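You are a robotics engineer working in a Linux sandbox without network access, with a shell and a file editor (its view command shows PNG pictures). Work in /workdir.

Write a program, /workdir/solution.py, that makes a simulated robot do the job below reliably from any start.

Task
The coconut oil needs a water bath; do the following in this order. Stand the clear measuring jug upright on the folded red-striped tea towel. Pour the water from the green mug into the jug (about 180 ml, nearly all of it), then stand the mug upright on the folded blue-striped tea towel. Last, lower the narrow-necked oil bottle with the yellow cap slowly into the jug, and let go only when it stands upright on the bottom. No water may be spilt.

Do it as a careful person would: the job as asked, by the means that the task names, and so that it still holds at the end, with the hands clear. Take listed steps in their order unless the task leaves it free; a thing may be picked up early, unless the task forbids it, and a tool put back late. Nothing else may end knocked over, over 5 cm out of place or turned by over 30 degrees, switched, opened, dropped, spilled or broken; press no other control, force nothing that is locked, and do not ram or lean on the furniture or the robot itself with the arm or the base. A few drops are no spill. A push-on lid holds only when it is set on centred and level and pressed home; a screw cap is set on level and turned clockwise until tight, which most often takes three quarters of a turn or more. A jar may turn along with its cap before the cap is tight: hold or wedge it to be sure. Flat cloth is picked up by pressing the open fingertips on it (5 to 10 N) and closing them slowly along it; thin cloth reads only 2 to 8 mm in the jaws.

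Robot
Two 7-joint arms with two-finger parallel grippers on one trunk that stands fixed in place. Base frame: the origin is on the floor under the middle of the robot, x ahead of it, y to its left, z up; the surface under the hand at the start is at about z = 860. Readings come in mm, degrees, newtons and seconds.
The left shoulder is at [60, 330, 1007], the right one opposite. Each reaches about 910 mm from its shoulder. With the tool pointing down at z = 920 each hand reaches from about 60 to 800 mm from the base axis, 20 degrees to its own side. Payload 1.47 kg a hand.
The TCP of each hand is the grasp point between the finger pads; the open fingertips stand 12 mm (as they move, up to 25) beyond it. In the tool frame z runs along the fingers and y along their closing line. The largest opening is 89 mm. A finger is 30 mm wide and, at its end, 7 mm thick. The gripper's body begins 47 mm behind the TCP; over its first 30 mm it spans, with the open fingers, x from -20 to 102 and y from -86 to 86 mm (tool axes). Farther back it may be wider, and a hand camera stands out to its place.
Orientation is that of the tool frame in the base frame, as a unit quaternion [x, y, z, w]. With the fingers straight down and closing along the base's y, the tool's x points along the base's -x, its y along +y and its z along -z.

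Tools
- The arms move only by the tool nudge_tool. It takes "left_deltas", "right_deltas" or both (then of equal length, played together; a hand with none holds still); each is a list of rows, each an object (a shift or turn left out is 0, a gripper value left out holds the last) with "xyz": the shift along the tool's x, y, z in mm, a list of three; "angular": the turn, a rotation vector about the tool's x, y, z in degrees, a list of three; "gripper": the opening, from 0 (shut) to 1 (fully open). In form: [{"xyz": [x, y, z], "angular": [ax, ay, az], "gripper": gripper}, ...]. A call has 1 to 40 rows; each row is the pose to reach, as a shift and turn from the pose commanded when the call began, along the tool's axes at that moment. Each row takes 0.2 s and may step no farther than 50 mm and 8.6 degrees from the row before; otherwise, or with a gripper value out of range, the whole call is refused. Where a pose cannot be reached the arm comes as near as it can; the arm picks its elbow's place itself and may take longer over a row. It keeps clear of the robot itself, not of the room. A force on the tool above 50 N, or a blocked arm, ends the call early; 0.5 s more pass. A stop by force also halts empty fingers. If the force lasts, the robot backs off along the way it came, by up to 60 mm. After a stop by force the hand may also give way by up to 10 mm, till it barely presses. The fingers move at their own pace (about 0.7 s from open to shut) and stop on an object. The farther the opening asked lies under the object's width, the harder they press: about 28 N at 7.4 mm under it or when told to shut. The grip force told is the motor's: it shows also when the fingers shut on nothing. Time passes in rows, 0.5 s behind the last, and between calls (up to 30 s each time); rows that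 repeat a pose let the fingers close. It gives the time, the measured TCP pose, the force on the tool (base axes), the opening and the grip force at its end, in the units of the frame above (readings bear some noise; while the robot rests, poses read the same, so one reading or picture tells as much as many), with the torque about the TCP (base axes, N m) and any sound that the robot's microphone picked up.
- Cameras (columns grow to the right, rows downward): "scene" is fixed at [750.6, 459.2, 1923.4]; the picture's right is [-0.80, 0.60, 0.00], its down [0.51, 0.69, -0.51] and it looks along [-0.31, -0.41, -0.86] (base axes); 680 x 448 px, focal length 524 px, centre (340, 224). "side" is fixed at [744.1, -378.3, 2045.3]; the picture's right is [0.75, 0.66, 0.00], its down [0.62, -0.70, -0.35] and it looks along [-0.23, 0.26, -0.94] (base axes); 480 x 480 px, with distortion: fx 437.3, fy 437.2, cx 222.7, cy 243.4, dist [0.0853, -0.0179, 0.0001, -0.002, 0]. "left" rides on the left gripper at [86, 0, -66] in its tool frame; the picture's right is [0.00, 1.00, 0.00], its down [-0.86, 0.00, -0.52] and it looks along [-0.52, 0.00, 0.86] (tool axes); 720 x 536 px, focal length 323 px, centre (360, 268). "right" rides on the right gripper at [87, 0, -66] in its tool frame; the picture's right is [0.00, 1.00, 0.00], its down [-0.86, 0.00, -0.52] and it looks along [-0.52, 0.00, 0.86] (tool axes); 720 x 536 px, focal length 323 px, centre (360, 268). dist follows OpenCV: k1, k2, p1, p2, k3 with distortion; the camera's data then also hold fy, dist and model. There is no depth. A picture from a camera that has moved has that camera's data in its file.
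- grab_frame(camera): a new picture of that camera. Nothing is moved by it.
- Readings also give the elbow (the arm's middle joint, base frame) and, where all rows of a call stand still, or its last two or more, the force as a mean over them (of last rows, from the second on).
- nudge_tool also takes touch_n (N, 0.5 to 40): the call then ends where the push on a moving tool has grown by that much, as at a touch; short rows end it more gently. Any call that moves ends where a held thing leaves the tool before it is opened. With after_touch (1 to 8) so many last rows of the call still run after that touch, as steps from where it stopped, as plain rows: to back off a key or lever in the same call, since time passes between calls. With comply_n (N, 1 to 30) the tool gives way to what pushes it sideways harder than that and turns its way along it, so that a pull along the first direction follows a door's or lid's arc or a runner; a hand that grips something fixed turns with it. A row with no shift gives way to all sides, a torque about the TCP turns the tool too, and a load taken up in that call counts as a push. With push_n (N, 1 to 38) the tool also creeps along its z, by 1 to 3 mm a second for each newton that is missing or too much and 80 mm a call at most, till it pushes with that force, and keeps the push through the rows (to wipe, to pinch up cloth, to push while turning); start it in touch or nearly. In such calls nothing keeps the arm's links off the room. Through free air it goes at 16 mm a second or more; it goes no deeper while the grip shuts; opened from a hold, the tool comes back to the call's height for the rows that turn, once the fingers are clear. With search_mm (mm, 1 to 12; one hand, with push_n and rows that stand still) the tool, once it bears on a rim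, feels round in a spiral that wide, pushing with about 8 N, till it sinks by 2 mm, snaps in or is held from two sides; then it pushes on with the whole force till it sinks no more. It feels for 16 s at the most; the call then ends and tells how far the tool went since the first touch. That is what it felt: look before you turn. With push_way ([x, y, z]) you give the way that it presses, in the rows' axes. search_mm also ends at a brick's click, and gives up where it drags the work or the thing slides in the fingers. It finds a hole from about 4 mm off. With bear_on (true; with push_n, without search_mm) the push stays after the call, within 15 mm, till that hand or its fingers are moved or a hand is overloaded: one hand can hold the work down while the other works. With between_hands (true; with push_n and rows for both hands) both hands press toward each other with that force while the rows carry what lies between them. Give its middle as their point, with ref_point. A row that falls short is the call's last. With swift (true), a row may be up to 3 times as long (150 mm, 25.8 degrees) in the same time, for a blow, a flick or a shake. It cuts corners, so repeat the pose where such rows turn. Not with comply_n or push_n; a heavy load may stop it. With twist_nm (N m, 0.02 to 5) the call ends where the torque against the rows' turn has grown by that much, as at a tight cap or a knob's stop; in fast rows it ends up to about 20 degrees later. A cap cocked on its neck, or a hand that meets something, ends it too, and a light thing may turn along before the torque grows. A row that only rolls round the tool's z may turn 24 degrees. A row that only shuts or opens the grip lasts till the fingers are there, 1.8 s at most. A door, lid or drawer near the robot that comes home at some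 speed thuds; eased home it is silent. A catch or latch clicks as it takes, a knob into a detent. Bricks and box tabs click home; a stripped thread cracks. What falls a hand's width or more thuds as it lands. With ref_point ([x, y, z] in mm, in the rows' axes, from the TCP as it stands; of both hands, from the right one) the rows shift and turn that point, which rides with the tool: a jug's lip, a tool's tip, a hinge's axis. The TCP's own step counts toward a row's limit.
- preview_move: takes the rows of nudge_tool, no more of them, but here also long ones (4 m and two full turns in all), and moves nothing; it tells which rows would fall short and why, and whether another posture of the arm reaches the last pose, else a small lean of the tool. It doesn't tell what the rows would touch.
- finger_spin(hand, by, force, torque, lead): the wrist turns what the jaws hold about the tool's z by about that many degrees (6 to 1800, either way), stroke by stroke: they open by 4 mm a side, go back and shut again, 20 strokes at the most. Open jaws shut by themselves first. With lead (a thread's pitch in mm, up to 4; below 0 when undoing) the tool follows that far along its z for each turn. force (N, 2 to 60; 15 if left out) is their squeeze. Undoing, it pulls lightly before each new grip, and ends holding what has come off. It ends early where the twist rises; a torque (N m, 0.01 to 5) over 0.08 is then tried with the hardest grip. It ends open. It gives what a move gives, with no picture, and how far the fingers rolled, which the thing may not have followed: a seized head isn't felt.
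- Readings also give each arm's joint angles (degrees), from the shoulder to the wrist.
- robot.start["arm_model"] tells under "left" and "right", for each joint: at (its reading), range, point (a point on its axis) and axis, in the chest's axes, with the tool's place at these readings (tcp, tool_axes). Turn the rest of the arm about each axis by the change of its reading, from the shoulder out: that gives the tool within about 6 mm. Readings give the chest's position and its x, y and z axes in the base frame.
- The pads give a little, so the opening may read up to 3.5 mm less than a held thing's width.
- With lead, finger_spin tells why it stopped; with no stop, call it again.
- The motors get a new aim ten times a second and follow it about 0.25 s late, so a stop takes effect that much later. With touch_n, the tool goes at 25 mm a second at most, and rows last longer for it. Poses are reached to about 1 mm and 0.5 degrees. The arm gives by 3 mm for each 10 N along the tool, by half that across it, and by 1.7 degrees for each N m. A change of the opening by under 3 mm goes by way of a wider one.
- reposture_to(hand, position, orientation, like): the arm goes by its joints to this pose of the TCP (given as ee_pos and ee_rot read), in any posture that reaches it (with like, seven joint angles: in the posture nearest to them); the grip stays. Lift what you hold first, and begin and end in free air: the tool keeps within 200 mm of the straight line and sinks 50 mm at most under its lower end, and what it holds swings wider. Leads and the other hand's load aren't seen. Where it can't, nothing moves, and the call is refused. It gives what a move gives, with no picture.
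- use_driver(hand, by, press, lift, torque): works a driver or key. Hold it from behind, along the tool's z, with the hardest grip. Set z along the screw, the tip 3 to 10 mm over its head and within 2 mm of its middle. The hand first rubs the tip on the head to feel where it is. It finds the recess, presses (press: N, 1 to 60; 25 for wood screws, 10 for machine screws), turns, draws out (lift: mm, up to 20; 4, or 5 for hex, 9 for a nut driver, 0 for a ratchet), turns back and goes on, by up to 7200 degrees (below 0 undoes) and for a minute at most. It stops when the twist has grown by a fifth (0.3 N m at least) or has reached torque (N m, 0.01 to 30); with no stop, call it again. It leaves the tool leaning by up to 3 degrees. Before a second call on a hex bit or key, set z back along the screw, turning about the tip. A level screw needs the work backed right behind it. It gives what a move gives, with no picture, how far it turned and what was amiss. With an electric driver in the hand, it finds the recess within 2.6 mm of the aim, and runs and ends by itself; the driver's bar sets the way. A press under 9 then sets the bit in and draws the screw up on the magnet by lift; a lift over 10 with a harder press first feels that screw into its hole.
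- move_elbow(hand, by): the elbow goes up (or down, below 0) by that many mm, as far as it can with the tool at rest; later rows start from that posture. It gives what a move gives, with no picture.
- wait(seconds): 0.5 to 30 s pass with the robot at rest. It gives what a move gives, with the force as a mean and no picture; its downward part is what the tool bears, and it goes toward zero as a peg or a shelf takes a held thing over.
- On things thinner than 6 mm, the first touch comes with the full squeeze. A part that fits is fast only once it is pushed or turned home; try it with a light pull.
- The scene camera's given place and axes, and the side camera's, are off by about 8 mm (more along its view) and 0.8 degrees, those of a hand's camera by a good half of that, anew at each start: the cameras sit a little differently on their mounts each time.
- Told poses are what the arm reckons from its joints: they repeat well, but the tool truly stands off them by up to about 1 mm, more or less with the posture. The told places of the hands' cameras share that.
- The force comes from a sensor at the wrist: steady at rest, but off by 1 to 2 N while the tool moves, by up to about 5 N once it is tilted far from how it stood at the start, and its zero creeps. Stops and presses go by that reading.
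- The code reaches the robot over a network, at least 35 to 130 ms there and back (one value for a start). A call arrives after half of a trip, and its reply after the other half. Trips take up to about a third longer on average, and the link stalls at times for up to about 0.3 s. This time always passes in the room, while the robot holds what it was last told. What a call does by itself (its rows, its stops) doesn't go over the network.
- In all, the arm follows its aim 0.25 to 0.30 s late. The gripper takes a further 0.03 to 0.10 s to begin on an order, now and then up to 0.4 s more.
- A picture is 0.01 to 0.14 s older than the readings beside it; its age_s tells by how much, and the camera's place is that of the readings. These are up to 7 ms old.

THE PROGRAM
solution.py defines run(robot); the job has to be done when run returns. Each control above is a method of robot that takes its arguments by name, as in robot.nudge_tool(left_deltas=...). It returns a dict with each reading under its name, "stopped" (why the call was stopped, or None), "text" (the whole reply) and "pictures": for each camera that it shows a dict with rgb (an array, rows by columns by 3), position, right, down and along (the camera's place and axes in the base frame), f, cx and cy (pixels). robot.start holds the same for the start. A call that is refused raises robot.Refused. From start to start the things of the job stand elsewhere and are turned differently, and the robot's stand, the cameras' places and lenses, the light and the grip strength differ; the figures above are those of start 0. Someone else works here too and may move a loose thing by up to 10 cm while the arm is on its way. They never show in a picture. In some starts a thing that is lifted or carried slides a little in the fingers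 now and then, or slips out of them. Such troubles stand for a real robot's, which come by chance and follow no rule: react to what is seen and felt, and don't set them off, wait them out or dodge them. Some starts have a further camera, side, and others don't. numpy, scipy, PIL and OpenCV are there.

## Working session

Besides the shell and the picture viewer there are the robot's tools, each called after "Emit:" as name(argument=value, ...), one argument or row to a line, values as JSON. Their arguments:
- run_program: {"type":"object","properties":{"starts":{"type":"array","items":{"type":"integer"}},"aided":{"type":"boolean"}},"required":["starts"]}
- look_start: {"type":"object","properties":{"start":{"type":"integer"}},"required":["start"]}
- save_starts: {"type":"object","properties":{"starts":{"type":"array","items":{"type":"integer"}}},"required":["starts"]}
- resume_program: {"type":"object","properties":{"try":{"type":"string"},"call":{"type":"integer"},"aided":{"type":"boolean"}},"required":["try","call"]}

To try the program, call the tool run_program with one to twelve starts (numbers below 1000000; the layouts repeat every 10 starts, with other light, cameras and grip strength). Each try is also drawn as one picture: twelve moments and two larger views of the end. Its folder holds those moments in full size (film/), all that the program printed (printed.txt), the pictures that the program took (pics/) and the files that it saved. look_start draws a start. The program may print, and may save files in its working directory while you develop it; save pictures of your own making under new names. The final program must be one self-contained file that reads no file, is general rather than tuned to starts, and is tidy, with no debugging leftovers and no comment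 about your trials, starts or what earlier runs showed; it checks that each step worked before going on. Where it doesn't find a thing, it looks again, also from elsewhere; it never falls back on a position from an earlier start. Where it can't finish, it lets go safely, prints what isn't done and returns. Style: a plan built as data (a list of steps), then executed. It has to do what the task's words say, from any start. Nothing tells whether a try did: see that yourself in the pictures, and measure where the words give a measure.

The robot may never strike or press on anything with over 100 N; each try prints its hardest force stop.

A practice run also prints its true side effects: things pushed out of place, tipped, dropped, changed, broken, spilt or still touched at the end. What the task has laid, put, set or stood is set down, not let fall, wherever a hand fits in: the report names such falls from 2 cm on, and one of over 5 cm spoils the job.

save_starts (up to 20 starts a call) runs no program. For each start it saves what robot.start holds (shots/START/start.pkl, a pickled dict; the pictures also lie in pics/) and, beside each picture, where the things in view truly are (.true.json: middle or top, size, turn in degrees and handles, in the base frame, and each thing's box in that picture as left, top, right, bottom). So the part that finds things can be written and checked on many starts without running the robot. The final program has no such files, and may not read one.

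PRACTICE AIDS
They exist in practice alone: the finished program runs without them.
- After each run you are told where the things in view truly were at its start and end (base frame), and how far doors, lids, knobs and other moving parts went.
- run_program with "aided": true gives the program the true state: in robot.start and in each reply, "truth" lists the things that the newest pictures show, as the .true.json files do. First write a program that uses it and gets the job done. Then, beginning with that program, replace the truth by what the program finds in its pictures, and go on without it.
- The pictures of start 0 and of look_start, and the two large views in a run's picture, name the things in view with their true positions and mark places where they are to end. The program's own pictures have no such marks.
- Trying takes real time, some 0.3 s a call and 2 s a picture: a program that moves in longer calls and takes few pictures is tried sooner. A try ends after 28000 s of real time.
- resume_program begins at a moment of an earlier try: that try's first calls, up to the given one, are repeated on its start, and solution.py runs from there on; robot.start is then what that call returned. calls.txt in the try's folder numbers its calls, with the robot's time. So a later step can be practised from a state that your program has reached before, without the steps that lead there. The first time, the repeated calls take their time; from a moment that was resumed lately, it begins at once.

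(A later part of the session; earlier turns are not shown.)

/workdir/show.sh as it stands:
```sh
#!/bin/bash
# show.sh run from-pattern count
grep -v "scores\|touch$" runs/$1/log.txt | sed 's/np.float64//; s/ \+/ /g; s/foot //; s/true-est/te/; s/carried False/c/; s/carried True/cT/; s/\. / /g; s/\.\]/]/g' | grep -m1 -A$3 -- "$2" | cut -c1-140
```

```bash
cd /workdir && for s in 1 3; do echo == $s; ./show.sh 013_start$s "STEP stand the jug" 400 | grep "grip\|STEP\|down\|weight\|closed\|poured\|grasp\|TRUTH\|NOTE" | sed 's/ tilt 0 | / /' | cut -c1-105 | awk '!/STEP/ || 1' ; done | grep -v "closed 5\|grasp left jug" | head -75
```

```text
== 1
[61s #40 v16] STEP stand the jug on the red towel 
[101s #58 v20] weight [0.2 0.3 1.7] [0.1 0.1 0 ] 
[101s #59 v21] grip jug [592 103 884] te [-2.1 -1.6 0.2] tilt 0 0.00 0.70 
[106s #64 v25] grip jug [ 460 -179 889] te [-2 -1.6 13.6] tilt 1 14.00 0.59 
[136s #85 v26] grip jug [ 460 -180 877] te [-2.2 -1.4 -0.4] tilt 0 0.00 0.65 
[137s #86 v26] down -0.22 2.98 
[142s #91 v28] STEP pour the mug's water into the jug 
[162s #100 v30] grasp right mug 16 9.50 [ 422.8 -514.2 932.3] az 94 pitch 55 ((-65.0), 100, 22.0) 
 NOTE #122 right hand out of reach, approached as far as the arm can row 32 (row 32: the arm is stretched
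[221s #126 v36] closed 78.30 28.0 [ 0.8 -0.1 0 ] [0 0.1 0.1] 
[224s #128 v36] weight [ 0 -0 5] [0 0.1 0.1] 
[224s #129 v37] grip mug [ 422 -514 884] te [ 1.1 -3.3 1.2] tilt 0 1.00 0.59 
[228s #132 v39] grip mug [ 443 -398 1045] te [ 0.8 -3.1 3 ] tilt 0 4.00 0.50 
[231s #136 v42] grip mug [ 469 -240 1052] te [-0.7 -1 -3.4] tilt 2 0.00 0.52 
[253s #143 v42] poured [(191.64118246687053)] 
[257s #144 v42] STEP stand the mug on the blue towel 
[257s #145 v43] grip mug [ 442 -397 902] te [-1.2 1 -5.3] tilt 3 0.00 0.40 
[265s #147 v44] grip mug [ 423 105 1044] te [-1.6 1.6 -8.5] tilt 2 4.00 0.40 
[283s #157 v45] grip mug [422 105 871] te [-1.7 1.3 -9.3] tilt 2 3.00 0.35 
[284s #158 v45] down 10.74 2.49 
[304s #169 v47] grasp left mug 16 1.32 [419.1 111.6 927.9] az 170 pitch 65 (0, 0) 
[324s #180 v49] closed 77.20 27.9 [0 0.1 0.6] [-0 -0.1 0 ] 
[327s #182 v49] weight [0.1 0 3.2] [-0 -0.1 0 ] 
[327s #183 v50] grip mug [417 112 883] te [ 2.8 -0.9 1 ] tilt 0 2.00 0.33 
[336s #192 v56] grip mug [549 295 903] te [ 3.3 -0.9 1.6] tilt 0 1.00 0.18 
[349s #202 v57] grip mug [549 297 875] te [ 3.2 -0.8 1.2] tilt 0 6.00 0.14 
[350s #203 v57] down -1.65 2.32 
[356s #208 v59] STEP lower the bottle into the jug 
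[369s #216 v61] grasp right bottle 16 3.48 [ 659.7 -59 1064 ] az -150 pitch 65 (0, 0) 
[386s #227 v63] closed 34.30 28.2 [ 0.6 -0.7 -0.1] [0.1 0.1 0 ] 
[389s #229 v63] weight [ 0.1 -0.1 2.1] [0 0.1 0 ] 
[389s #230 v64] grip bottle [659 -59 885] te [-0.2 -0.8 -0.6] tilt 0 0.00 0.39 
[393s #233 v66] grip bottle [ 596 -97 1053] te [-1 -0.5 0.3] tilt 0 1.00 0.51 
[396s #237 v69] grip bottle [ 459 -179 1054] te [-1.2 -0.5 0.1] tilt 0 1.00 0.51 
[413s #245 v70] grip bottle [ 459 -179 880] te [-1 -0.9 0.1] tilt 0 1.00 0.43 
[414s #246 v70] down -0.65 1.55 
[418s #250 v72] STEP take the hands clear and look it all over 
== 3
[57s #36 v16] STEP stand the jug on the red towel 
[96s #54 v20] closed 6.10 27.9 [-0.4 0.2 0.3] [-0.1 -0 -0.1] 
[99s #56 v20] weight [-0.1 0.2 1.8] [ 0.1 -0 -0 ] 
[99s #57 v21] grip jug [470 133 883] te [0.8 0.8 1.7] tilt 0 2.00 0.74 
[104s #62 v25] grip jug [ 443 -189 904] te [0.5 0.6 0.9] tilt 0 1.00 0.67 
[115s #70 v26] grip jug [ 446 -190 876] te [1 0.3 0.4] tilt 0 1.00 0.60 
[116s #71 v26] down -0.82 1.53 
[122s #76 v28] STEP pour the mug's water into the jug 
[143s #85 v30] grasp right mug 16 7.58 [ 407.7 -501 932.3] az 66 pitch 55 ((180.0), 120, 22.0) 
[167s #97 v32] closed 77.10 28.5 [ 0.3 -0.8 -0.9] [ 0.2 -0 0.1] 
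[170s #99 v32] weight [-0.2 0.1 4.9] [0.2 0 0.1] 
[170s #100 v33] grip mug [ 407 -503 885] te [ 1.1 1.3 -0.1] tilt 0 0.00 0.53 
[175s #103 v35] grip mug [ 436 -394 1047] te [-0.1 2 1.6] tilt 0 1.00 0.41 
[178s #107 v38] grip mug [ 476 -238 1048] te [-0.5 1.9 0.8] tilt 0 1.00 0.28 
[200s #114 v38] poured [(189.60244648318042)] 
[204s #115 v38] STEP stand the mug on the blue towel 
[204s #116 v39] grip mug [ 436 -394 903] te [-0.2 2.6 0.5] tilt 0 1.00 0.36 
[211s #118 v40] grip mug [ 407 35 1046] te [-2.5 1 2.1] tilt 1 2.00 0.27 
[231s #128 v41] grip mug [407 35 858] te [-2.3 1 2.7] tilt 0 0.00 0.11 
[232s #129 v41] down -2.26 2.17 
[248s #138 v43] grasp left mug 16 1.36 [404.2 36.4 927.9] az 166 pitch 65 (0, 0) 
[268s #149 v45] closed 77.10 27.8 [-1.1 0.2 2.5] [ 0 -0 -0] 
[270s #151 v45] weight [-0 0.1 3.4] [ 0 0 -0] 
[270s #152 v46] grip mug [404 37 884] te [ 0.8 -0.9 0.7] tilt 0 1.00 0.33 
[276s #157 v50] grip mug [494 362 904] te [1 0.5 0.8] tilt 0 1.00 0.21 
[289s #167 v51] grip mug [493 363 876] te [ 0.4 -0.4 0.3] tilt 0 2.00 0.09 
[290s #168 v51] down -0.75 2.44 
[296s #173 v53] STEP lower the bottle into the jug 
[311s #181 v55] grasp right bottle 16 11.80 [ 729.2 -96.6 1062 ] az 150 pitch 35 (0, 0) 
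[330s #193 v57] closed 33.80 28.1 [-1.9 -0.2 -1.2] [ 0.1 -0.3 0.1] 
[333s #195 v57] weight [0 0 2] [-0 -0.4 0.1] 
[333s #196 v58] grip bottle [732 -96 884] te [-1.5 -0.8 1.3] tilt 1 1.00 0.49 
[337s #199 v60] grip bottle [ 598 -139 1056] te [-1.9 0.2 -1.4] tilt 1 -1.00 0.45 
[340s #203 v63] grip bottle [ 446 -189 1056] te [-1.1 -0.1 -3.1] tilt 1 -3.00 0.42 
[356s #211 v64] grip bottle [ 446 -188 887] te [-1.5 -0.1 -6.3] tilt 1 -6.00 0.37 
[358s #212 v64] down 5.78 1.32 
```

```bash
cd /workdir; ls; wc -l parts/*.py dev/*.py; cat build.sh; cat parts/00_head.py parts/10_geometry.py parts/20_camera.py
```

```text
build.sh
dev
exp
mont.py
parts
parts_v1
pics
runs
shots
show.sh
solution.py
start0
viz
  119 parts/00_head.py
  179 parts/10_geometry.py
  149 parts/20_camera.py
  135 parts/30_find.py
   80 parts/40_hand.py
  184 parts/50_plan.py
  281 parts/60_job.py
  184 parts/70_steps.py
    3 dev/base.py
   56 dev/basic.py
   69 dev/hooks.py
   29 dev/kin.py
   38 dev/ov.py
   15 dev/resume.py
   20 dev/rv.py
 1541 total
#!/bin/bash
cd /workdir; cat parts/*.py dev/hooks.py > solution.py; python3 -c "import ast;ast.parse(open('solution.py').read())" && wc -l solution.py
"""Water bath for the coconut oil. Lengths are in mm, angles in degrees, forces in N."""
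from collections import Counter
from contextlib import suppress
from copy import copy
from dataclasses import dataclass
from functools import cached_property
from itertools import combinations, product

import cv2
import numpy as np
from scipy import ndimage
from scipy.optimize import least_squares
from scipy.spatial.transform import Rotation

UP = np.array([0.0, 0.0, 1.0])
COUNTER = 860.0
WORK_AREA = ((270.0, 860.0), (-760.0, 760.0))
TOWEL_SIDE, TOWEL_THICKNESS = 152.0, 17.0
FULL_WIDTH = 89.0
ROW_TIME = 0.2
FREE, CARRY, GENTLE, CREEP = (200.0, 38.0), (110.0, 28.0), (45.0, 15.0), (10.0, 5.0)   # mm and degrees a second
POURING = (150.0, 32.0)   # brisk and without a pause: a trickle would run down the mug's wall
POUR_TILTS = (20.0, 38.0, 55.0, 70.0, 88.0, 108.0)
WATER_ML = 180.0
JUG_FLOOR = 4.0
REST_PULL = np.array([0.1, 0.0, 0.4, 0.0, 0.1, 0.0, 0.0])
MOUNT_SPREAD = np.array([5.0, 5.0, 5.0, 0.5, 0.5, 0.5])


@dataclass(frozen=True)
class Shape:
    """A round thing in its own frame: origin under its axis, z up, x toward its handle."""
    name: str
    foot: tuple          # radius and height of the lower circle of the part that is sought in pictures
    rim: tuple           # radius and height of the upper one
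    wall_ink: str
    top_ink: str
    radius: float        # of the whole body
    jaws: float          # width where it is gripped
    opening: float       # of the fingers as they come
    handle: tuple = ()   # radius and height along the handle's middle line
    handle_width: float = 0.0

    @property
    def height(self):
        return self.rim[1]

    @property
    def handle_line(self):
        return np.array([(radius, 0.0, z) for radius, z in self.handle]).reshape(-1, 3)

    @property
    def balls(self):
        """Balls (x, y, z, radius) that roughly fill it."""
        body = [(0, 0, z, self.radius) for z in np.linspace(0.7 * self.radius, self.height - self.radius, 4)]
        return np.array(body + [(radius, 0, z, self.handle_width / 2) for radius, z in self.handle[1::3]])

    @property
    def hull(self):
        return np.vstack([circle(self.radius, 0.0, 12), circle(self.radius, self.height, 12), self.handle_line])


JUG = Shape("jug", (50.0, 2.0), (59.5, 145.0), "pale", "pale", 62.0, 6.0, 44.0,
            ((68, 133), (78, 133), (88, 130), (95, 118), (95, 103), (95, 88), (94, 73), (94, 58), (93, 43)), 22.0)
MUG = Shape("mug", (37.5, 3.0), (38.5, 95.0), "green", "bright", 39.0, 78.0, FULL_WIDTH,
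            ((47, 79), (56, 80), (66, 74), (71, 60), (70, 46), (65, 32), (56, 21), (47, 16)), 14.0)
BOTTLE = Shape("bottle", (17.5, 181.0), (17.5, 204.0), "yellow", "yellow", 30.0, 35.0, 62.0)

HOVER = COUNTER + 255.0   # a TCP height from which the fingers clear every thing of the job
STAND = (-20.0, 0.0, 40.0, 0.0, 2000.0)   # the robot's own post: x, y, radius, bottom, top
CAMERA_PLACE = np.array([86.0, 0.0, -66.0])
BEST_SIGHT = np.array([-0.40, 0.0, 0.9165])   # in tool axes: in the picture's middle, clear of the fingers

# Groups of the left hand's poses (place, azimuth, pitch) for the survey; the right hand's are mirrored.
# A group of three is a stereo set.
SURVEY = [
    [((400, 330, 1240), 45, 50)],
    [((440, 270, 1270), 0, 15), ((440, 220, 1270), 0, 15), ((470, 270, 1305), 0, 15)],
    [((400, 200, 1230), -50, 55)],
    [((440, 230, 1260), 0, 48), ((440, 180, 1260), 0, 48), ((395, 230, 1255), 0, 48)],
]

HEADINGS = np.arange(0.0, 360.0, 1.5)
SLIDING = np.eye(6)[:2]
BALL = np.array([way / np.linalg.norm(way) for way in product((-1.0, 0.0, 1.0), repeat=3) if any(way)])


class Mishap(Exception):
    """Something went otherwise than planned; the step can be tried again."""


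@dataclass
class Thing:
    shape: Shape
    frame: np.ndarray            # where it was last seen or put
    holder: "Hand" = None
    in_hand: np.ndarray = None   # its frame in the holder's tool axes
    gripped: np.ndarray = None   # the same, as it was when the fingers shut
    seen: bool = False           # whether a picture has shown it standing since it was last handled
    evidence: np.ndarray = 0.0   # of where its handle points

    @property
    def now(self):
        return self.holder.pose @ self.in_hand if self.holder else self.frame

    def seen_at(self, frame, views):
        """Takes the place from the frame, and the handle's direction from all views since it last moved."""
        if gap(frame, self.frame)[0] > 15:
            self.evidence = handle_belief(self.frame, 0.3)
        self.frame, self.seen = pose(frame[:3, 3], self.frame[:3, :3]), True
        if self.shape.handle:
            self.evidence = self.evidence + handle_evidence(views, self.shape, frame)
            self.frame = pose(frame[:3, 3], turn(UP, handle_heading(self.evidence)))
            log('handle', self.shape.name, self.frame)

    def left_at(self, level):
        """Notes that the hand no longer holds it."""
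        self.frame, self.holder = upright(at_height(self.now, level)), None
        self.evidence = handle_belief(self.frame, 3.0)


# ---------------------------------------------------------------- geometry

def pose(position, rotation=np.eye(3)):
    """A 4 x 4 pose, or a stack of them; most helpers here take stacks as well."""
    position = np.asarray(position, float)
    out = np.tile(np.eye(4), (*np.broadcast_shapes(position.shape[:-1], rotation.shape[:-2]), 1, 1))
    out[..., :3, :3], out[..., :3, 3] = rotation, position
    return out


def turn(axis, degrees):
    return Rotation.from_rotvec(axis * np.asarray(degrees, float)[..., None], degrees=True).as_matrix()


def heading(degrees):
    angle = np.radians(degrees)
    return np.stack([np.cos(angle), np.sin(angle), np.zeros_like(angle)], -1)


def bearing(vector):
    return np.degrees(np.arctan2(vector[..., 1], vector[..., 0]))


def wrapped(degrees):
    return (degrees + 180.0) % 360.0 - 180.0


def pointing(azimuth, pitch=90.0, camera_above=False):
    """Tool axes for fingers that point along azimuth, pitch below level, and close horizontally."""
    z = heading(azimuth) * np.cos(np.radians(pitch)) - UP * np.sin(np.radians(pitch))
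    y = heading(azimuth + (-90.0 if camera_above else 90.0))
    return np.column_stack([np.cross(y, z), y, z])


def shifted(frame, by):
    return pose(frame[..., :3, 3] + by, frame[..., :3, :3])


def at_height(frame, z):
    return shifted(frame, UP * (z - frame[..., 2, 3])[..., None])


def upright(frame):
    return pose(frame[:3, 3], turn(UP, bearing(frame[:3, 0])))


def placed(frame, points):
    return points @ np.swapaxes(frame[..., :3, :3], -1, -2) + frame[..., None, :3, 3]


def gap(a, b):
    """The distance and the angle between two poses."""
    angle = Rotation.from_matrix(np.swapaxes(a[..., :3, :3], -1, -2) @ b[..., :3, :3]).magnitude()
    return np.linalg.norm(a[..., :3, 3] - b[..., :3, 3], axis=-1), np.degrees(angle)


def between(a, b, share):
    """The pose a share of the way from a to b."""
    spin = Rotation.from_matrix(np.swapaxes(a[..., :3, :3], -1, -2) @ b[..., :3, :3]).as_rotvec()
    out = a + (b - a) * share
    out[..., :3, :3] = a[..., :3, :3] @ Rotation.from_rotvec(spin * share).as_matrix()
    return out


def circle(radius, z, count):
    angle = np.linspace(0.0, 2 * np.pi, count, endpoint=False)
    return np.column_stack([radius * np.cos(angle), radius * np.sin(angle), np.full(count, z)])


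def unit(vectors):
    return vectors / np.maximum(np.linalg.norm(vectors, axis=-1, keepdims=True), 1e-9)


# ---------------------------------------------------------------- the arm's kinematics

class Chain:
    """Kinematics of one arm, for many postures at once. Joint angles are in radians."""

    def __init__(self, start, side):
        model = start["arm_model"][side]
        axes, origin = np.array(start["chest axes"]).T, np.array(start["chest position"])
        self.zero = np.radians(model["at"])
        self.low, self.high = np.radians(model["range"]).T
        self.points = np.array(model["point"]) @ axes.T + origin
        self.axes = unit(np.array(model["axis"]) @ axes.T)
        self.skews = np.array([np.cross(np.eye(3), axis) for axis in self.axes])
        self.tool = pose(axes @ model["tcp"] + origin,
                         Rotation.from_matrix(axes @ np.array(model["tool_axes"]).T).as_matrix())
        self.shoulder = self.points[1]

    def forward(self, q):
        """Tool poses, and a point on and the direction of each joint's axis."""
        rotation, shift = np.tile(np.eye(3), (len(q), 1, 1)), np.zeros((len(q), 3))
        points, axes = np.empty((2, len(q), 7, 3))
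        for i, (point, skew) in enumerate(zip(self.points, self.skews)):
            angle = (q[:, i] - self.zero[i])[:, None, None]
            points[:, i], axes[:, i] = rotation @ point + shift, rotation @ self.axes[i]
            rotation = rotation @ (np.eye(3) + np.sin(angle) * skew + (1 - np.cos(angle)) * (skew @ skew))
            shift = points[:, i] - rotation @ point
        tool = np.tile(np.eye(4), (len(q), 1, 1))
        tool[:, :3, :3], tool[:, :3, 3] = rotation @ self.tool[:3, :3], rotation @ self.tool[:3, 3] + shift
        return tool, points, axes

    def solve(self, q, goals, rounds, rest=None):
        """Goes to the goals by the least joint motion, as the arm does; also gives the miss in mm."""
        for done in range(rounds + 1):
            tool, points, axes = self.forward(q)
            spin = Rotation.from_matrix(goals[:, :3, :3] @ np.swapaxes(tool[:, :3, :3], 1, 2)).as_rotvec()
            error = np.hstack([goals[:, :3, 3] - tool[:, :3, 3], 300.0 * spin])
            if done == rounds:
                return q, np.linalg.norm(error, axis=1)
            columns = np.concatenate([np.cross(axes, tool[:, None, :3, 3] - points), 300.0 * axes], axis=2)
            jacobian = np.swapaxes(columns, 1, 2)
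            drift = np.zeros_like(q) if rest is None or done > rounds - 4 else REST_PULL * (rest - q)
            error = error[..., None] - jacobian @ drift[..., None]
            step = drift + (columns @ np.linalg.solve(jacobian @ columns + 20.0 * np.eye(6), error))[..., 0]
            q = q + step * np.minimum(1.0, 0.4 / np.abs(step).max(axis=1, keepdims=True).clip(1e-9))

    def postures(self, goals):
        """Elbow-up postures for the tool poses, and how far each misses."""
        wrists = goals[:, :3, 3] - 247.0 * goals[:, :3, 2] - self.shoulder
        rest = np.tile(np.radians([0.0, -10.0, 0.0, 90.0, 0.0, 80.0, 0.0]), (len(goals), 1))
        rest[:, 0] = np.arctan2(wrists[:, 1], wrists[:, 0]) * np.sign(self.axes[0, 2])
        tool, _, axes = self.forward(rest)
        rest[:, 6] = np.arctan2((np.cross(tool[:, :3, 1], goals[:, :3, 1]) * axes[:, 6]).sum(1),
                                (tool[:, :3, 1] * goals[:, :3, 1]).sum(1))
        q, miss = self.solve(rest, goals, 30, rest)
        q[:, ::2] = (q[:, ::2] + np.pi) % (2 * np.pi) - np.pi
        return q, miss

    def swing(self, q, goals, steps=12):
        """The postures on the straight way through the joints' space."""
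        return [q + (goals - q) * share for share in np.linspace(0.0, 1.0, steps + 1)[1:]]

    def margin(self, q):
        """Degrees left to the nearest joint stop."""
        return np.degrees(np.minimum(q - self.low, self.high - q).min(axis=1))


def box(*spans):
    return np.array(list(product(*spans)), float)


def fingertip(width):
    """How far the fingertips stand beyond the TCP."""
    return 12.0 + 13.0 * np.sqrt(max(1.0 - (width / FULL_WIDTH) ** 2, 0.0))


def finger_boxes(width):
    """Corners of the parts of the gripper that its own camera sees, in tool axes."""
    half, tip = width / 2, fingertip(width)
    finger = [box((-16.5, 16.5), (half - 2, half + 11), (tip - 50, tip + 1)),
              box((-18, 18), (half - 8, half + 42), (-56, tip - 42))]
    return finger + [part * [1, -1, 1] for part in finger] + [box((-30, 30), (-45, 45), (-58, -45))]


def hand_balls(width):
    """Balls (x, y, z, radius) that fill the gripper and its camera, in tool axes."""
    half, tip = width / 2, fingertip(width)
    finger = np.array([(0, half + 2, tip - 10, 13), (0, half + 4, tip - 35, 15), (0, half + 22, tip - 68, 21),
                       (0, 25, -75, 30)])
    body = [(0, 0, -115, 42), (0, 0, -165, 44), (90, 0, -80, 24), (58, 0, -106, 14), (-44, 0, -102, 26)]
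    return np.vstack([finger, finger * [1, -1, 1, 1], body])


def link_balls(points):
    """Balls that fill the arm's links, from the points on its joints' axes."""
    shares = np.array([0.0, 0.25, 0.5, 0.75])[:, None]
    middles = np.concatenate([points[:, None, a] + shares * (points[:, None, b] - points[:, None, a])
                              for a, b in ((1, 3), (3, 5))] + [points[:, 5:], points[:, 5:].mean(1, keepdims=True)], 1)
    radii = np.array([80, 80, 80, 80, 80, 80, 75, 65, 65, 55, 60.0])
    return np.concatenate([middles, np.broadcast_to(radii[:, None], (*middles.shape[:2], 1))], 2)


def moved_balls(frames, balls):
    middles = placed(frames, balls[..., :3])
    return np.concatenate([middles, np.broadcast_to(balls[..., 3:], (*middles.shape[:-1], 1))], -1)


# ---------------------------------------------------------------- pictures

def excess(channel, others):
    """How far one colour channel stands out, as a share of its own value."""
    return (channel - others) / (channel + 30.0)


# Each ink rises by about 1 from the surroundings to the thing that has it.
INKS = {
    "pale": lambda r, g, b: np.log(np.minimum(np.minimum(r, g), b) + 15.0) / 0.35,
    "bright": lambda r, g, b: np.log(g + 15.0) / 0.45,
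    "green": lambda r, g, b: 2 * np.clip((excess(g, np.maximum(r, b)) - 0.12) / 0.25, 0, 1) * np.clip(g / 45 - 0.6, 0, 1),
    "yellow": lambda r, g, b: 2 * np.clip((excess(r, b) - 0.2) / 0.2, 0, 1) * np.clip((np.minimum(r, g) - 70) / 50, 0, 1),
    "red": lambda r, g, b: np.clip((excess(r, np.maximum(g, b)) - 0.2) / 0.15, 0, 1),
    "blue": lambda r, g, b: np.clip((excess(b, r) - 0.15) / 0.15, 0, 1),
}


def sample(image, pixels):
    flat = pixels.reshape(-1, 2).astype(np.float32)
    rows = np.pad(flat, ((0, -len(flat) % 1024), (0, 0))).reshape(-1, 1024, 2)
    return cv2.remap(image, rows, None, cv2.INTER_LINEAR).ravel()[:len(flat)].reshape(pixels.shape[:-1])


class View:
    """A picture and its camera.

    mount is the camera's error, as a shift and a turn in its own axes. boxes (sets of corners)
    and balls (rows of x, y, z, radius) are the parts of the robot that may cover the scene.
    """

    def __init__(self, picture, mount=np.zeros(6), boxes=(), balls=()):
        self.picture, self.rgb = picture, np.ascontiguousarray(picture["rgb"])
        self.boxes, self.balls = list(boxes), balls
        self.focal = np.array([picture["f"], picture.get("fy", picture["f"])])
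        self.centre = np.array([picture["cx"], picture["cy"]]) - 0.5
        self.size = np.array(self.rgb.shape[1::-1])
        self.inks = {}
        self.remount(mount)

    def remount(self, mount):
        told = np.column_stack([self.picture[name] for name in ("right", "down", "along")])
        self.origin = self.picture["position"] + told @ mount[:3]
        self.axes = told @ Rotation.from_rotvec(mount[3:], degrees=True).as_matrix()
        self.__dict__.pop("clear", None)

    def project(self, points):
        local = (points - self.origin) @ self.axes
        return np.clip(local[..., :2] / np.maximum(local[..., 2:], 1e-3), -20, 20) * self.focal + self.centre

    def rays(self, pixels):
        flat = (pixels - self.centre) / self.focal
        return unit(np.concatenate([flat, np.ones_like(flat[..., :1])], -1) @ self.axes.T)

    def without(self, mask, boxes):
        for corners in boxes:
            if ((corners - self.origin) @ self.axes[:, 2]).min() > 1.0:
                cv2.fillConvexPoly(mask, cv2.convexHull(self.project(corners).astype(np.int32)), 0.0)
        return mask

    @cached_property
    def clear(self):
        """1 where the robot does not cover the scene."""
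        mask = np.pad(np.ones(self.size[::-1] - 4, np.float32), 2)
        for *middle, radius in self.balls:
            ahead = (middle - self.origin) @ self.axes[:, 2]
            if ahead > 1.8 * radius:
                self.without(mask, [middle + radius * BALL])
        return self.without(mask, self.boxes)

    def behind(self, covers):
        """The same view, with more of it covered."""
        view = copy(self)
        view.clear = self.without(self.clear.copy(), covers)
        return view

    def ink(self, name, blur):
        """An ink of the picture, blurred by about that many pixels."""
        key = name, max(round(2 * np.log2(blur)), -1)
        if key not in self.inks:
            ink = INKS[name](*cv2.split(self.rgb.astype(np.float32))).astype(np.float32)
            self.inks[key] = cv2.GaussianBlur(ink, (0, 0), 2 ** (key[1] / 2))
        return self.inks[key]

    @cached_property
    def grey(self):
        return np.sqrt(cv2.cvtColor(self.rgb, cv2.COLOR_RGB2GRAY).astype(np.float32))


def calibrate(views):
    """The mount error of a hand's camera: the one with which the rays to matching features meet."""
    sift = cv2.SIFT_create(2500, contrastThreshold=0.015, enable_precise_upscale=True)
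    features = [sift.detectAndCompute((16 * view.grey).astype(np.uint8), view.clear.astype(np.uint8))
                for view in views]
    pairs = []
    for (a, (keys_a, codes_a)), (b, (keys_b, codes_b)) in combinations(zip(views, features), 2):
        matches = np.array([(keys_a[best.queryIdx].pt, keys_b[best.trainIdx].pt)
                            for best, second in cv2.BFMatcher().knnMatch(codes_a, codes_b, k=2)
                            if best.distance < 0.72 * second.distance]).reshape(-1, 2, 2)
        pairs.append((a, b, matches[np.linalg.norm(matches[:, 0] - matches[:, 1], axis=1) > 4][:150]))

    def misses(mount):
        for view in views:
            view.remount(mount)
        out = []
        for a, b, matches in pairs:
            base, ray_a, ray_b = b.origin - a.origin, a.rays(matches[:, 0]), b.rays(matches[:, 1])
            across_a, across_b = np.cross(base, ray_a), np.cross(base, ray_b)
            out.append(a.focal[0] * (across_a * ray_b).sum(1) / np.sqrt((across_a ** 2 + across_b ** 2).sum(1)))
        return np.concatenate(out)

    def softened(mount, scale):
        miss = misses(mount)
        return np.concatenate([np.sign(miss) * np.sqrt(np.log1p((miss / scale) ** 2)), mount / MOUNT_SPREAD])

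    mount = np.zeros(6)
    for scale in (4.0, 1.5, 0.5):
        mount = least_squares(softened, mount, args=(scale,)).x
    return mount, int((np.abs(misses(mount)) < 1.0).sum())


def surface_points(middle, *others):
    """Points on the edges and textures that three views taken side by side agree on."""
    def texture(view):
        fine = cv2.GaussianBlur(view.grey, (0, 0), 0.8)
        return (fine - cv2.blur(fine, (9, 9))) * view.clear

    rays = middle.rays(np.stack(np.meshgrid(*map(np.arange, middle.size)), -1))
    rays /= (rays @ middle.axes[:, 2])[..., None]
    corners = np.array([(0, 0), (1, 0), (1, 1), (0, 1)]) * (middle.size - 1)
    depths = 1 / np.linspace(1 / 1000, 1 / 170, 100)
    own, theirs = texture(middle), [texture(view) for view in others]
    energy = cv2.blur(own ** 2, (9, 9)) + 0.01
    likeness = np.ones((len(depths), *own.shape), np.float32)
    for layer, depth in zip(likeness, depths):
        for view, image in zip(others, theirs):
            there = view.project(middle.origin + depth * rays[corners[:, 1], corners[:, 0]])
            warp = cv2.getPerspectiveTransform(there.astype(np.float32), corners.astype(np.float32))
            moved = cv2.warpPerspective(image, warp, tuple(middle.size))
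            np.minimum(layer, cv2.blur(moved * own, (9, 9)) / np.sqrt(energy * (cv2.blur(moved ** 2, (9, 9)) + 0.01)),
                       out=layer)
    best, top = likeness.argmax(0), likeness.max(0)
    for index, layer in enumerate(likeness):
        layer[np.abs(best - index) <= 4] = -1
    index = np.where((top > 0.65) & (top - likeness.max(0) > 0.15), best, -1).astype(np.int16)
    cv2.filterSpeckles(index, -1, 60, 1)
    return (middle.origin + rays * depths[best][..., None])[index >= 0]
```

```bash
cd /workdir; cat parts/30_find.py
```

```text
# ---------------------------------------------------------------- finding things

def soft(contrast):
    return contrast / np.sqrt(1.0 + contrast ** 2)


def outline_match(view, shape, frames, probe):
    """Summed contrast across the shape's outline, probe mm to each side, and how much of it is in view."""
    (foot_radius, foot_z), (rim_radius, rim_z) = shape.foot, shape.rim
    eyes = np.einsum("nji,nj->ni", frames[:, :3, :3], view.origin - frames[:, :3, 3])
    flare = (rim_radius - foot_radius) / (rim_z - foot_z)
    half = np.arccos(np.clip((foot_radius + flare * (eyes[:, 2] - foot_z)) / np.hypot(*eyes[:, :2].T), 0, 1))[:, None]
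    spread = np.concatenate([np.linspace(-0.8, 0.8, 6), np.repeat([-1.0, 1.0], 5), np.zeros(24)])
    around = np.concatenate([np.zeros(16), np.linspace(-np.pi, np.pi, 24, endpoint=False)])
    rise = np.concatenate([np.zeros(6), np.tile(np.linspace(0.15, 0.85, 5), 2), np.ones(24)])
    angle = np.arctan2(eyes[:, 1], eyes[:, 0])[:, None] + half * spread + around
    radial = np.stack([np.cos(angle), np.sin(angle), np.zeros_like(angle)], -1)
    points = radial * (foot_radius + rise * (rim_radius - foot_radius))[:, None] \
        + UP * (foot_z + rise * (rim_z - foot_z))[:, None]
    near_rim = (rise == 1) & (np.abs(around) < half)
    far_rim = (rise == 1) & ~near_rim
    outward = probe * unit(radial + 0.6 * UP * (1.0 * far_rim - (near_rim | (rise == 0)))[..., None])
    inner, outer = (view.project(placed(frames, points + sign * outward)) for sign in (-1, 1))
    blur = 0.45 * probe * view.focal[0] / np.median(np.linalg.norm(eyes - UP * rim_z, axis=1))
    wall, top = (sample(ink, inner) - sample(ink, outer)
                 for ink in (view.ink(shape.wall_ink, blur), view.ink(shape.top_ink, blur)))
    contrast = np.where(far_rim, top, np.where(near_rim, np.abs(wall), wall))
    weight = sample(view.clear, inner) * sample(view.clear, outer) * np.where(rise == 1, 1.0, np.minimum(half, 1.0))
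    weight = weight * ~(far_rim & (eyes[:, 2:] < rim_z))
    if shape.wall_ink == shape.top_ink:
        weight = weight * np.where(near_rim, 0.2, 1.0)
    return (np.maximum(soft(contrast), -0.2) * weight).mean(1), weight.mean(1)


def outline_score(views, shape, frames, probe):
    """Mean contrast across the outline, from about 0 to 1; near views count more."""
    weights = np.array([1 / np.linalg.norm(view.origin - frames[:, :3, 3].mean(0)) for view in views])
    matches = [outline_match(view, shape, frames, probe) for view in views]
    contrast, seen = np.tensordot(weights / weights.max(), matches, 1)
    return contrast / (np.maximum(seen, 0.35) + 0.03 * len(views))


def refine(views, shape, frame, freedoms, probes=(5.0, 3.0, 2.0, 1.5)):
    """Moves the frame to the best match. freedoms are rows of a shift and a turn about the rim's middle."""
    moves = np.array(list(product((0, -1, 1), repeat=len(freedoms)))) @ np.array(freedoms, float)
    for probe in probes:
        for size in (0.5, 0.2):
            steps = pose(moves[:, :3] * probe * size, Rotation.from_rotvec(moves[:, 3:] * probe * size, True).as_matrix())
            steps = pose(UP * shape.height) @ steps @ pose(-UP * shape.height)
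            for _ in range(8):
                scores = outline_score(views, shape, frame @ steps, probe)
                frame = frame @ steps[scores.argmax()]
                if scores.argmax() == 0:
                    break
    return frame, float(outline_score(views, shape, frame[None], 3.0)[0])


def handle_evidence(views, shape, frame):
    """For each of the HEADINGS: how plainly a handle shows there, and how much of it would be in view."""
    line = placed(pose(frame[:3, 3], turn(UP, HEADINGS)), shape.handle_line)
    body = placed(frame, np.vstack([circle(*shape.foot, 24), circle(*shape.rim, 24)]))
    evidence = np.zeros((2, len(HEADINGS)))
    for view in views:
        flank = (shape.handle_width / 2 + 4) * unit(np.cross(np.gradient(line, axis=1), line - view.origin))
        ink = view.ink(shape.wall_ink, 2.5 * view.focal[0] / np.linalg.norm(view.origin - line[0, 0]))
        middle, left, right = (sample(ink, view.project(line + side * flank)) for side in (0, -1, 1))
        shown = sample(view.behind([body]).clear, view.project(line))
        evidence += (shown * np.maximum(soft(middle - np.maximum(left, right)), -0.1)).mean(1), shown.mean(1)
    return evidence


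def handle_belief(frame, strength):
    """Evidence that stands for a handle at the frame's x."""
    return strength * np.array([0.6 * np.exp(-(wrapped(HEADINGS - bearing(frame[:3, 0])) / 15) ** 2), np.ones(len(HEADINGS))])


def handle_heading(evidence):
    scores = ndimage.uniform_filter1d(evidence[0] / (evidence[1] + 0.4), 5, mode="wrap")
    log('scores', scores.max(), scores[np.abs(wrapped(HEADINGS - HEADINGS[scores.argmax()])) > 30].max())
    return HEADINGS[scores.argmax()]


def grid(area, step):
    return np.stack(np.meshgrid(*(np.arange(low, high, step) for low, high in area), indexing="ij"), -1)


def area_around(frame, reach):
    return tuple((middle - reach, middle + reach) for middle in frame[:2, 3])


def find_standing(views, shape, area, level):
    """The best match for the shape standing upright in the area at that level, and its score."""
    spots = grid(area, 6.0 if shape.rim[0] < 30 else 8.0).reshape(-1, 2)
    frames = pose(np.column_stack([spots, np.full(len(spots), level)]))
    scores, found = outline_score(views, shape, frames, 7.0), []
    for _ in range(4):
        best = scores.argmax()
        found.append(refine(views, shape, frames[best], SLIDING))
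        scores[np.linalg.norm(spots - spots[best], axis=1) < 30] = -1
    return max(found, key=lambda each: each[1])


def find_slide(view, shape, frame):
    """How far a held shape has slid down from the frame, and the score of that match."""
    slides = np.arange(-6.0, 36.0)
    frames = shifted(frame, -UP * slides[:, None])
    scores = sum(outline_score([view], shape, frames, probe) for probe in (1.5, 3.0)) / 2
    best = (scores - 0.002 * np.abs(slides)).argmax()
    return slides[best], float(scores[best])


def find_towel(views, colour, area):
    """The middle of the striped square, and its score."""
    cell = 3.0
    spots = grid([(low - 110, high + 110) for low, high in area], cell)
    points = np.dstack([spots, np.full(spots.shape[:2], COUNTER + TOWEL_THICKNESS - 3)])
    evidence, seen = np.zeros((2, *spots.shape[:2]), np.float32)
    for view in views:
        pixels = view.project(points)
        shown = sample(view.clear, pixels)
        cloth = cv2.morphologyEx(sample(view.ink(colour, 0.7), pixels) * shown, cv2.MORPH_CLOSE, np.ones((9, 9)))
        evidence += (2 * cloth - 1) * shown
        seen += shown
    evidence /= seen + 0.1
    offsets = grid([(-129.0, 130.0)] * 2, cell)
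    best = -np.inf, None
    for yaw in range(0, 90, 6):
        edge = np.abs(offsets @ turn(UP, yaw)[:2, :2]).max(-1) - TOWEL_SIDE / 2
        kernel = (edge < 0) - 1.0 * ((edge >= 0) & (edge < 15))
        match = cv2.filter2D(evidence, -1, kernel / np.abs(kernel).sum(), borderType=cv2.BORDER_CONSTANT)
        if match.max() > best[0]:
            best = float(match.max()), pose(points.reshape(-1, 3)[match.argmax()], turn(UP, yaw))
    return at_height(best[1], COUNTER + TOWEL_THICKNESS), best[0]
```

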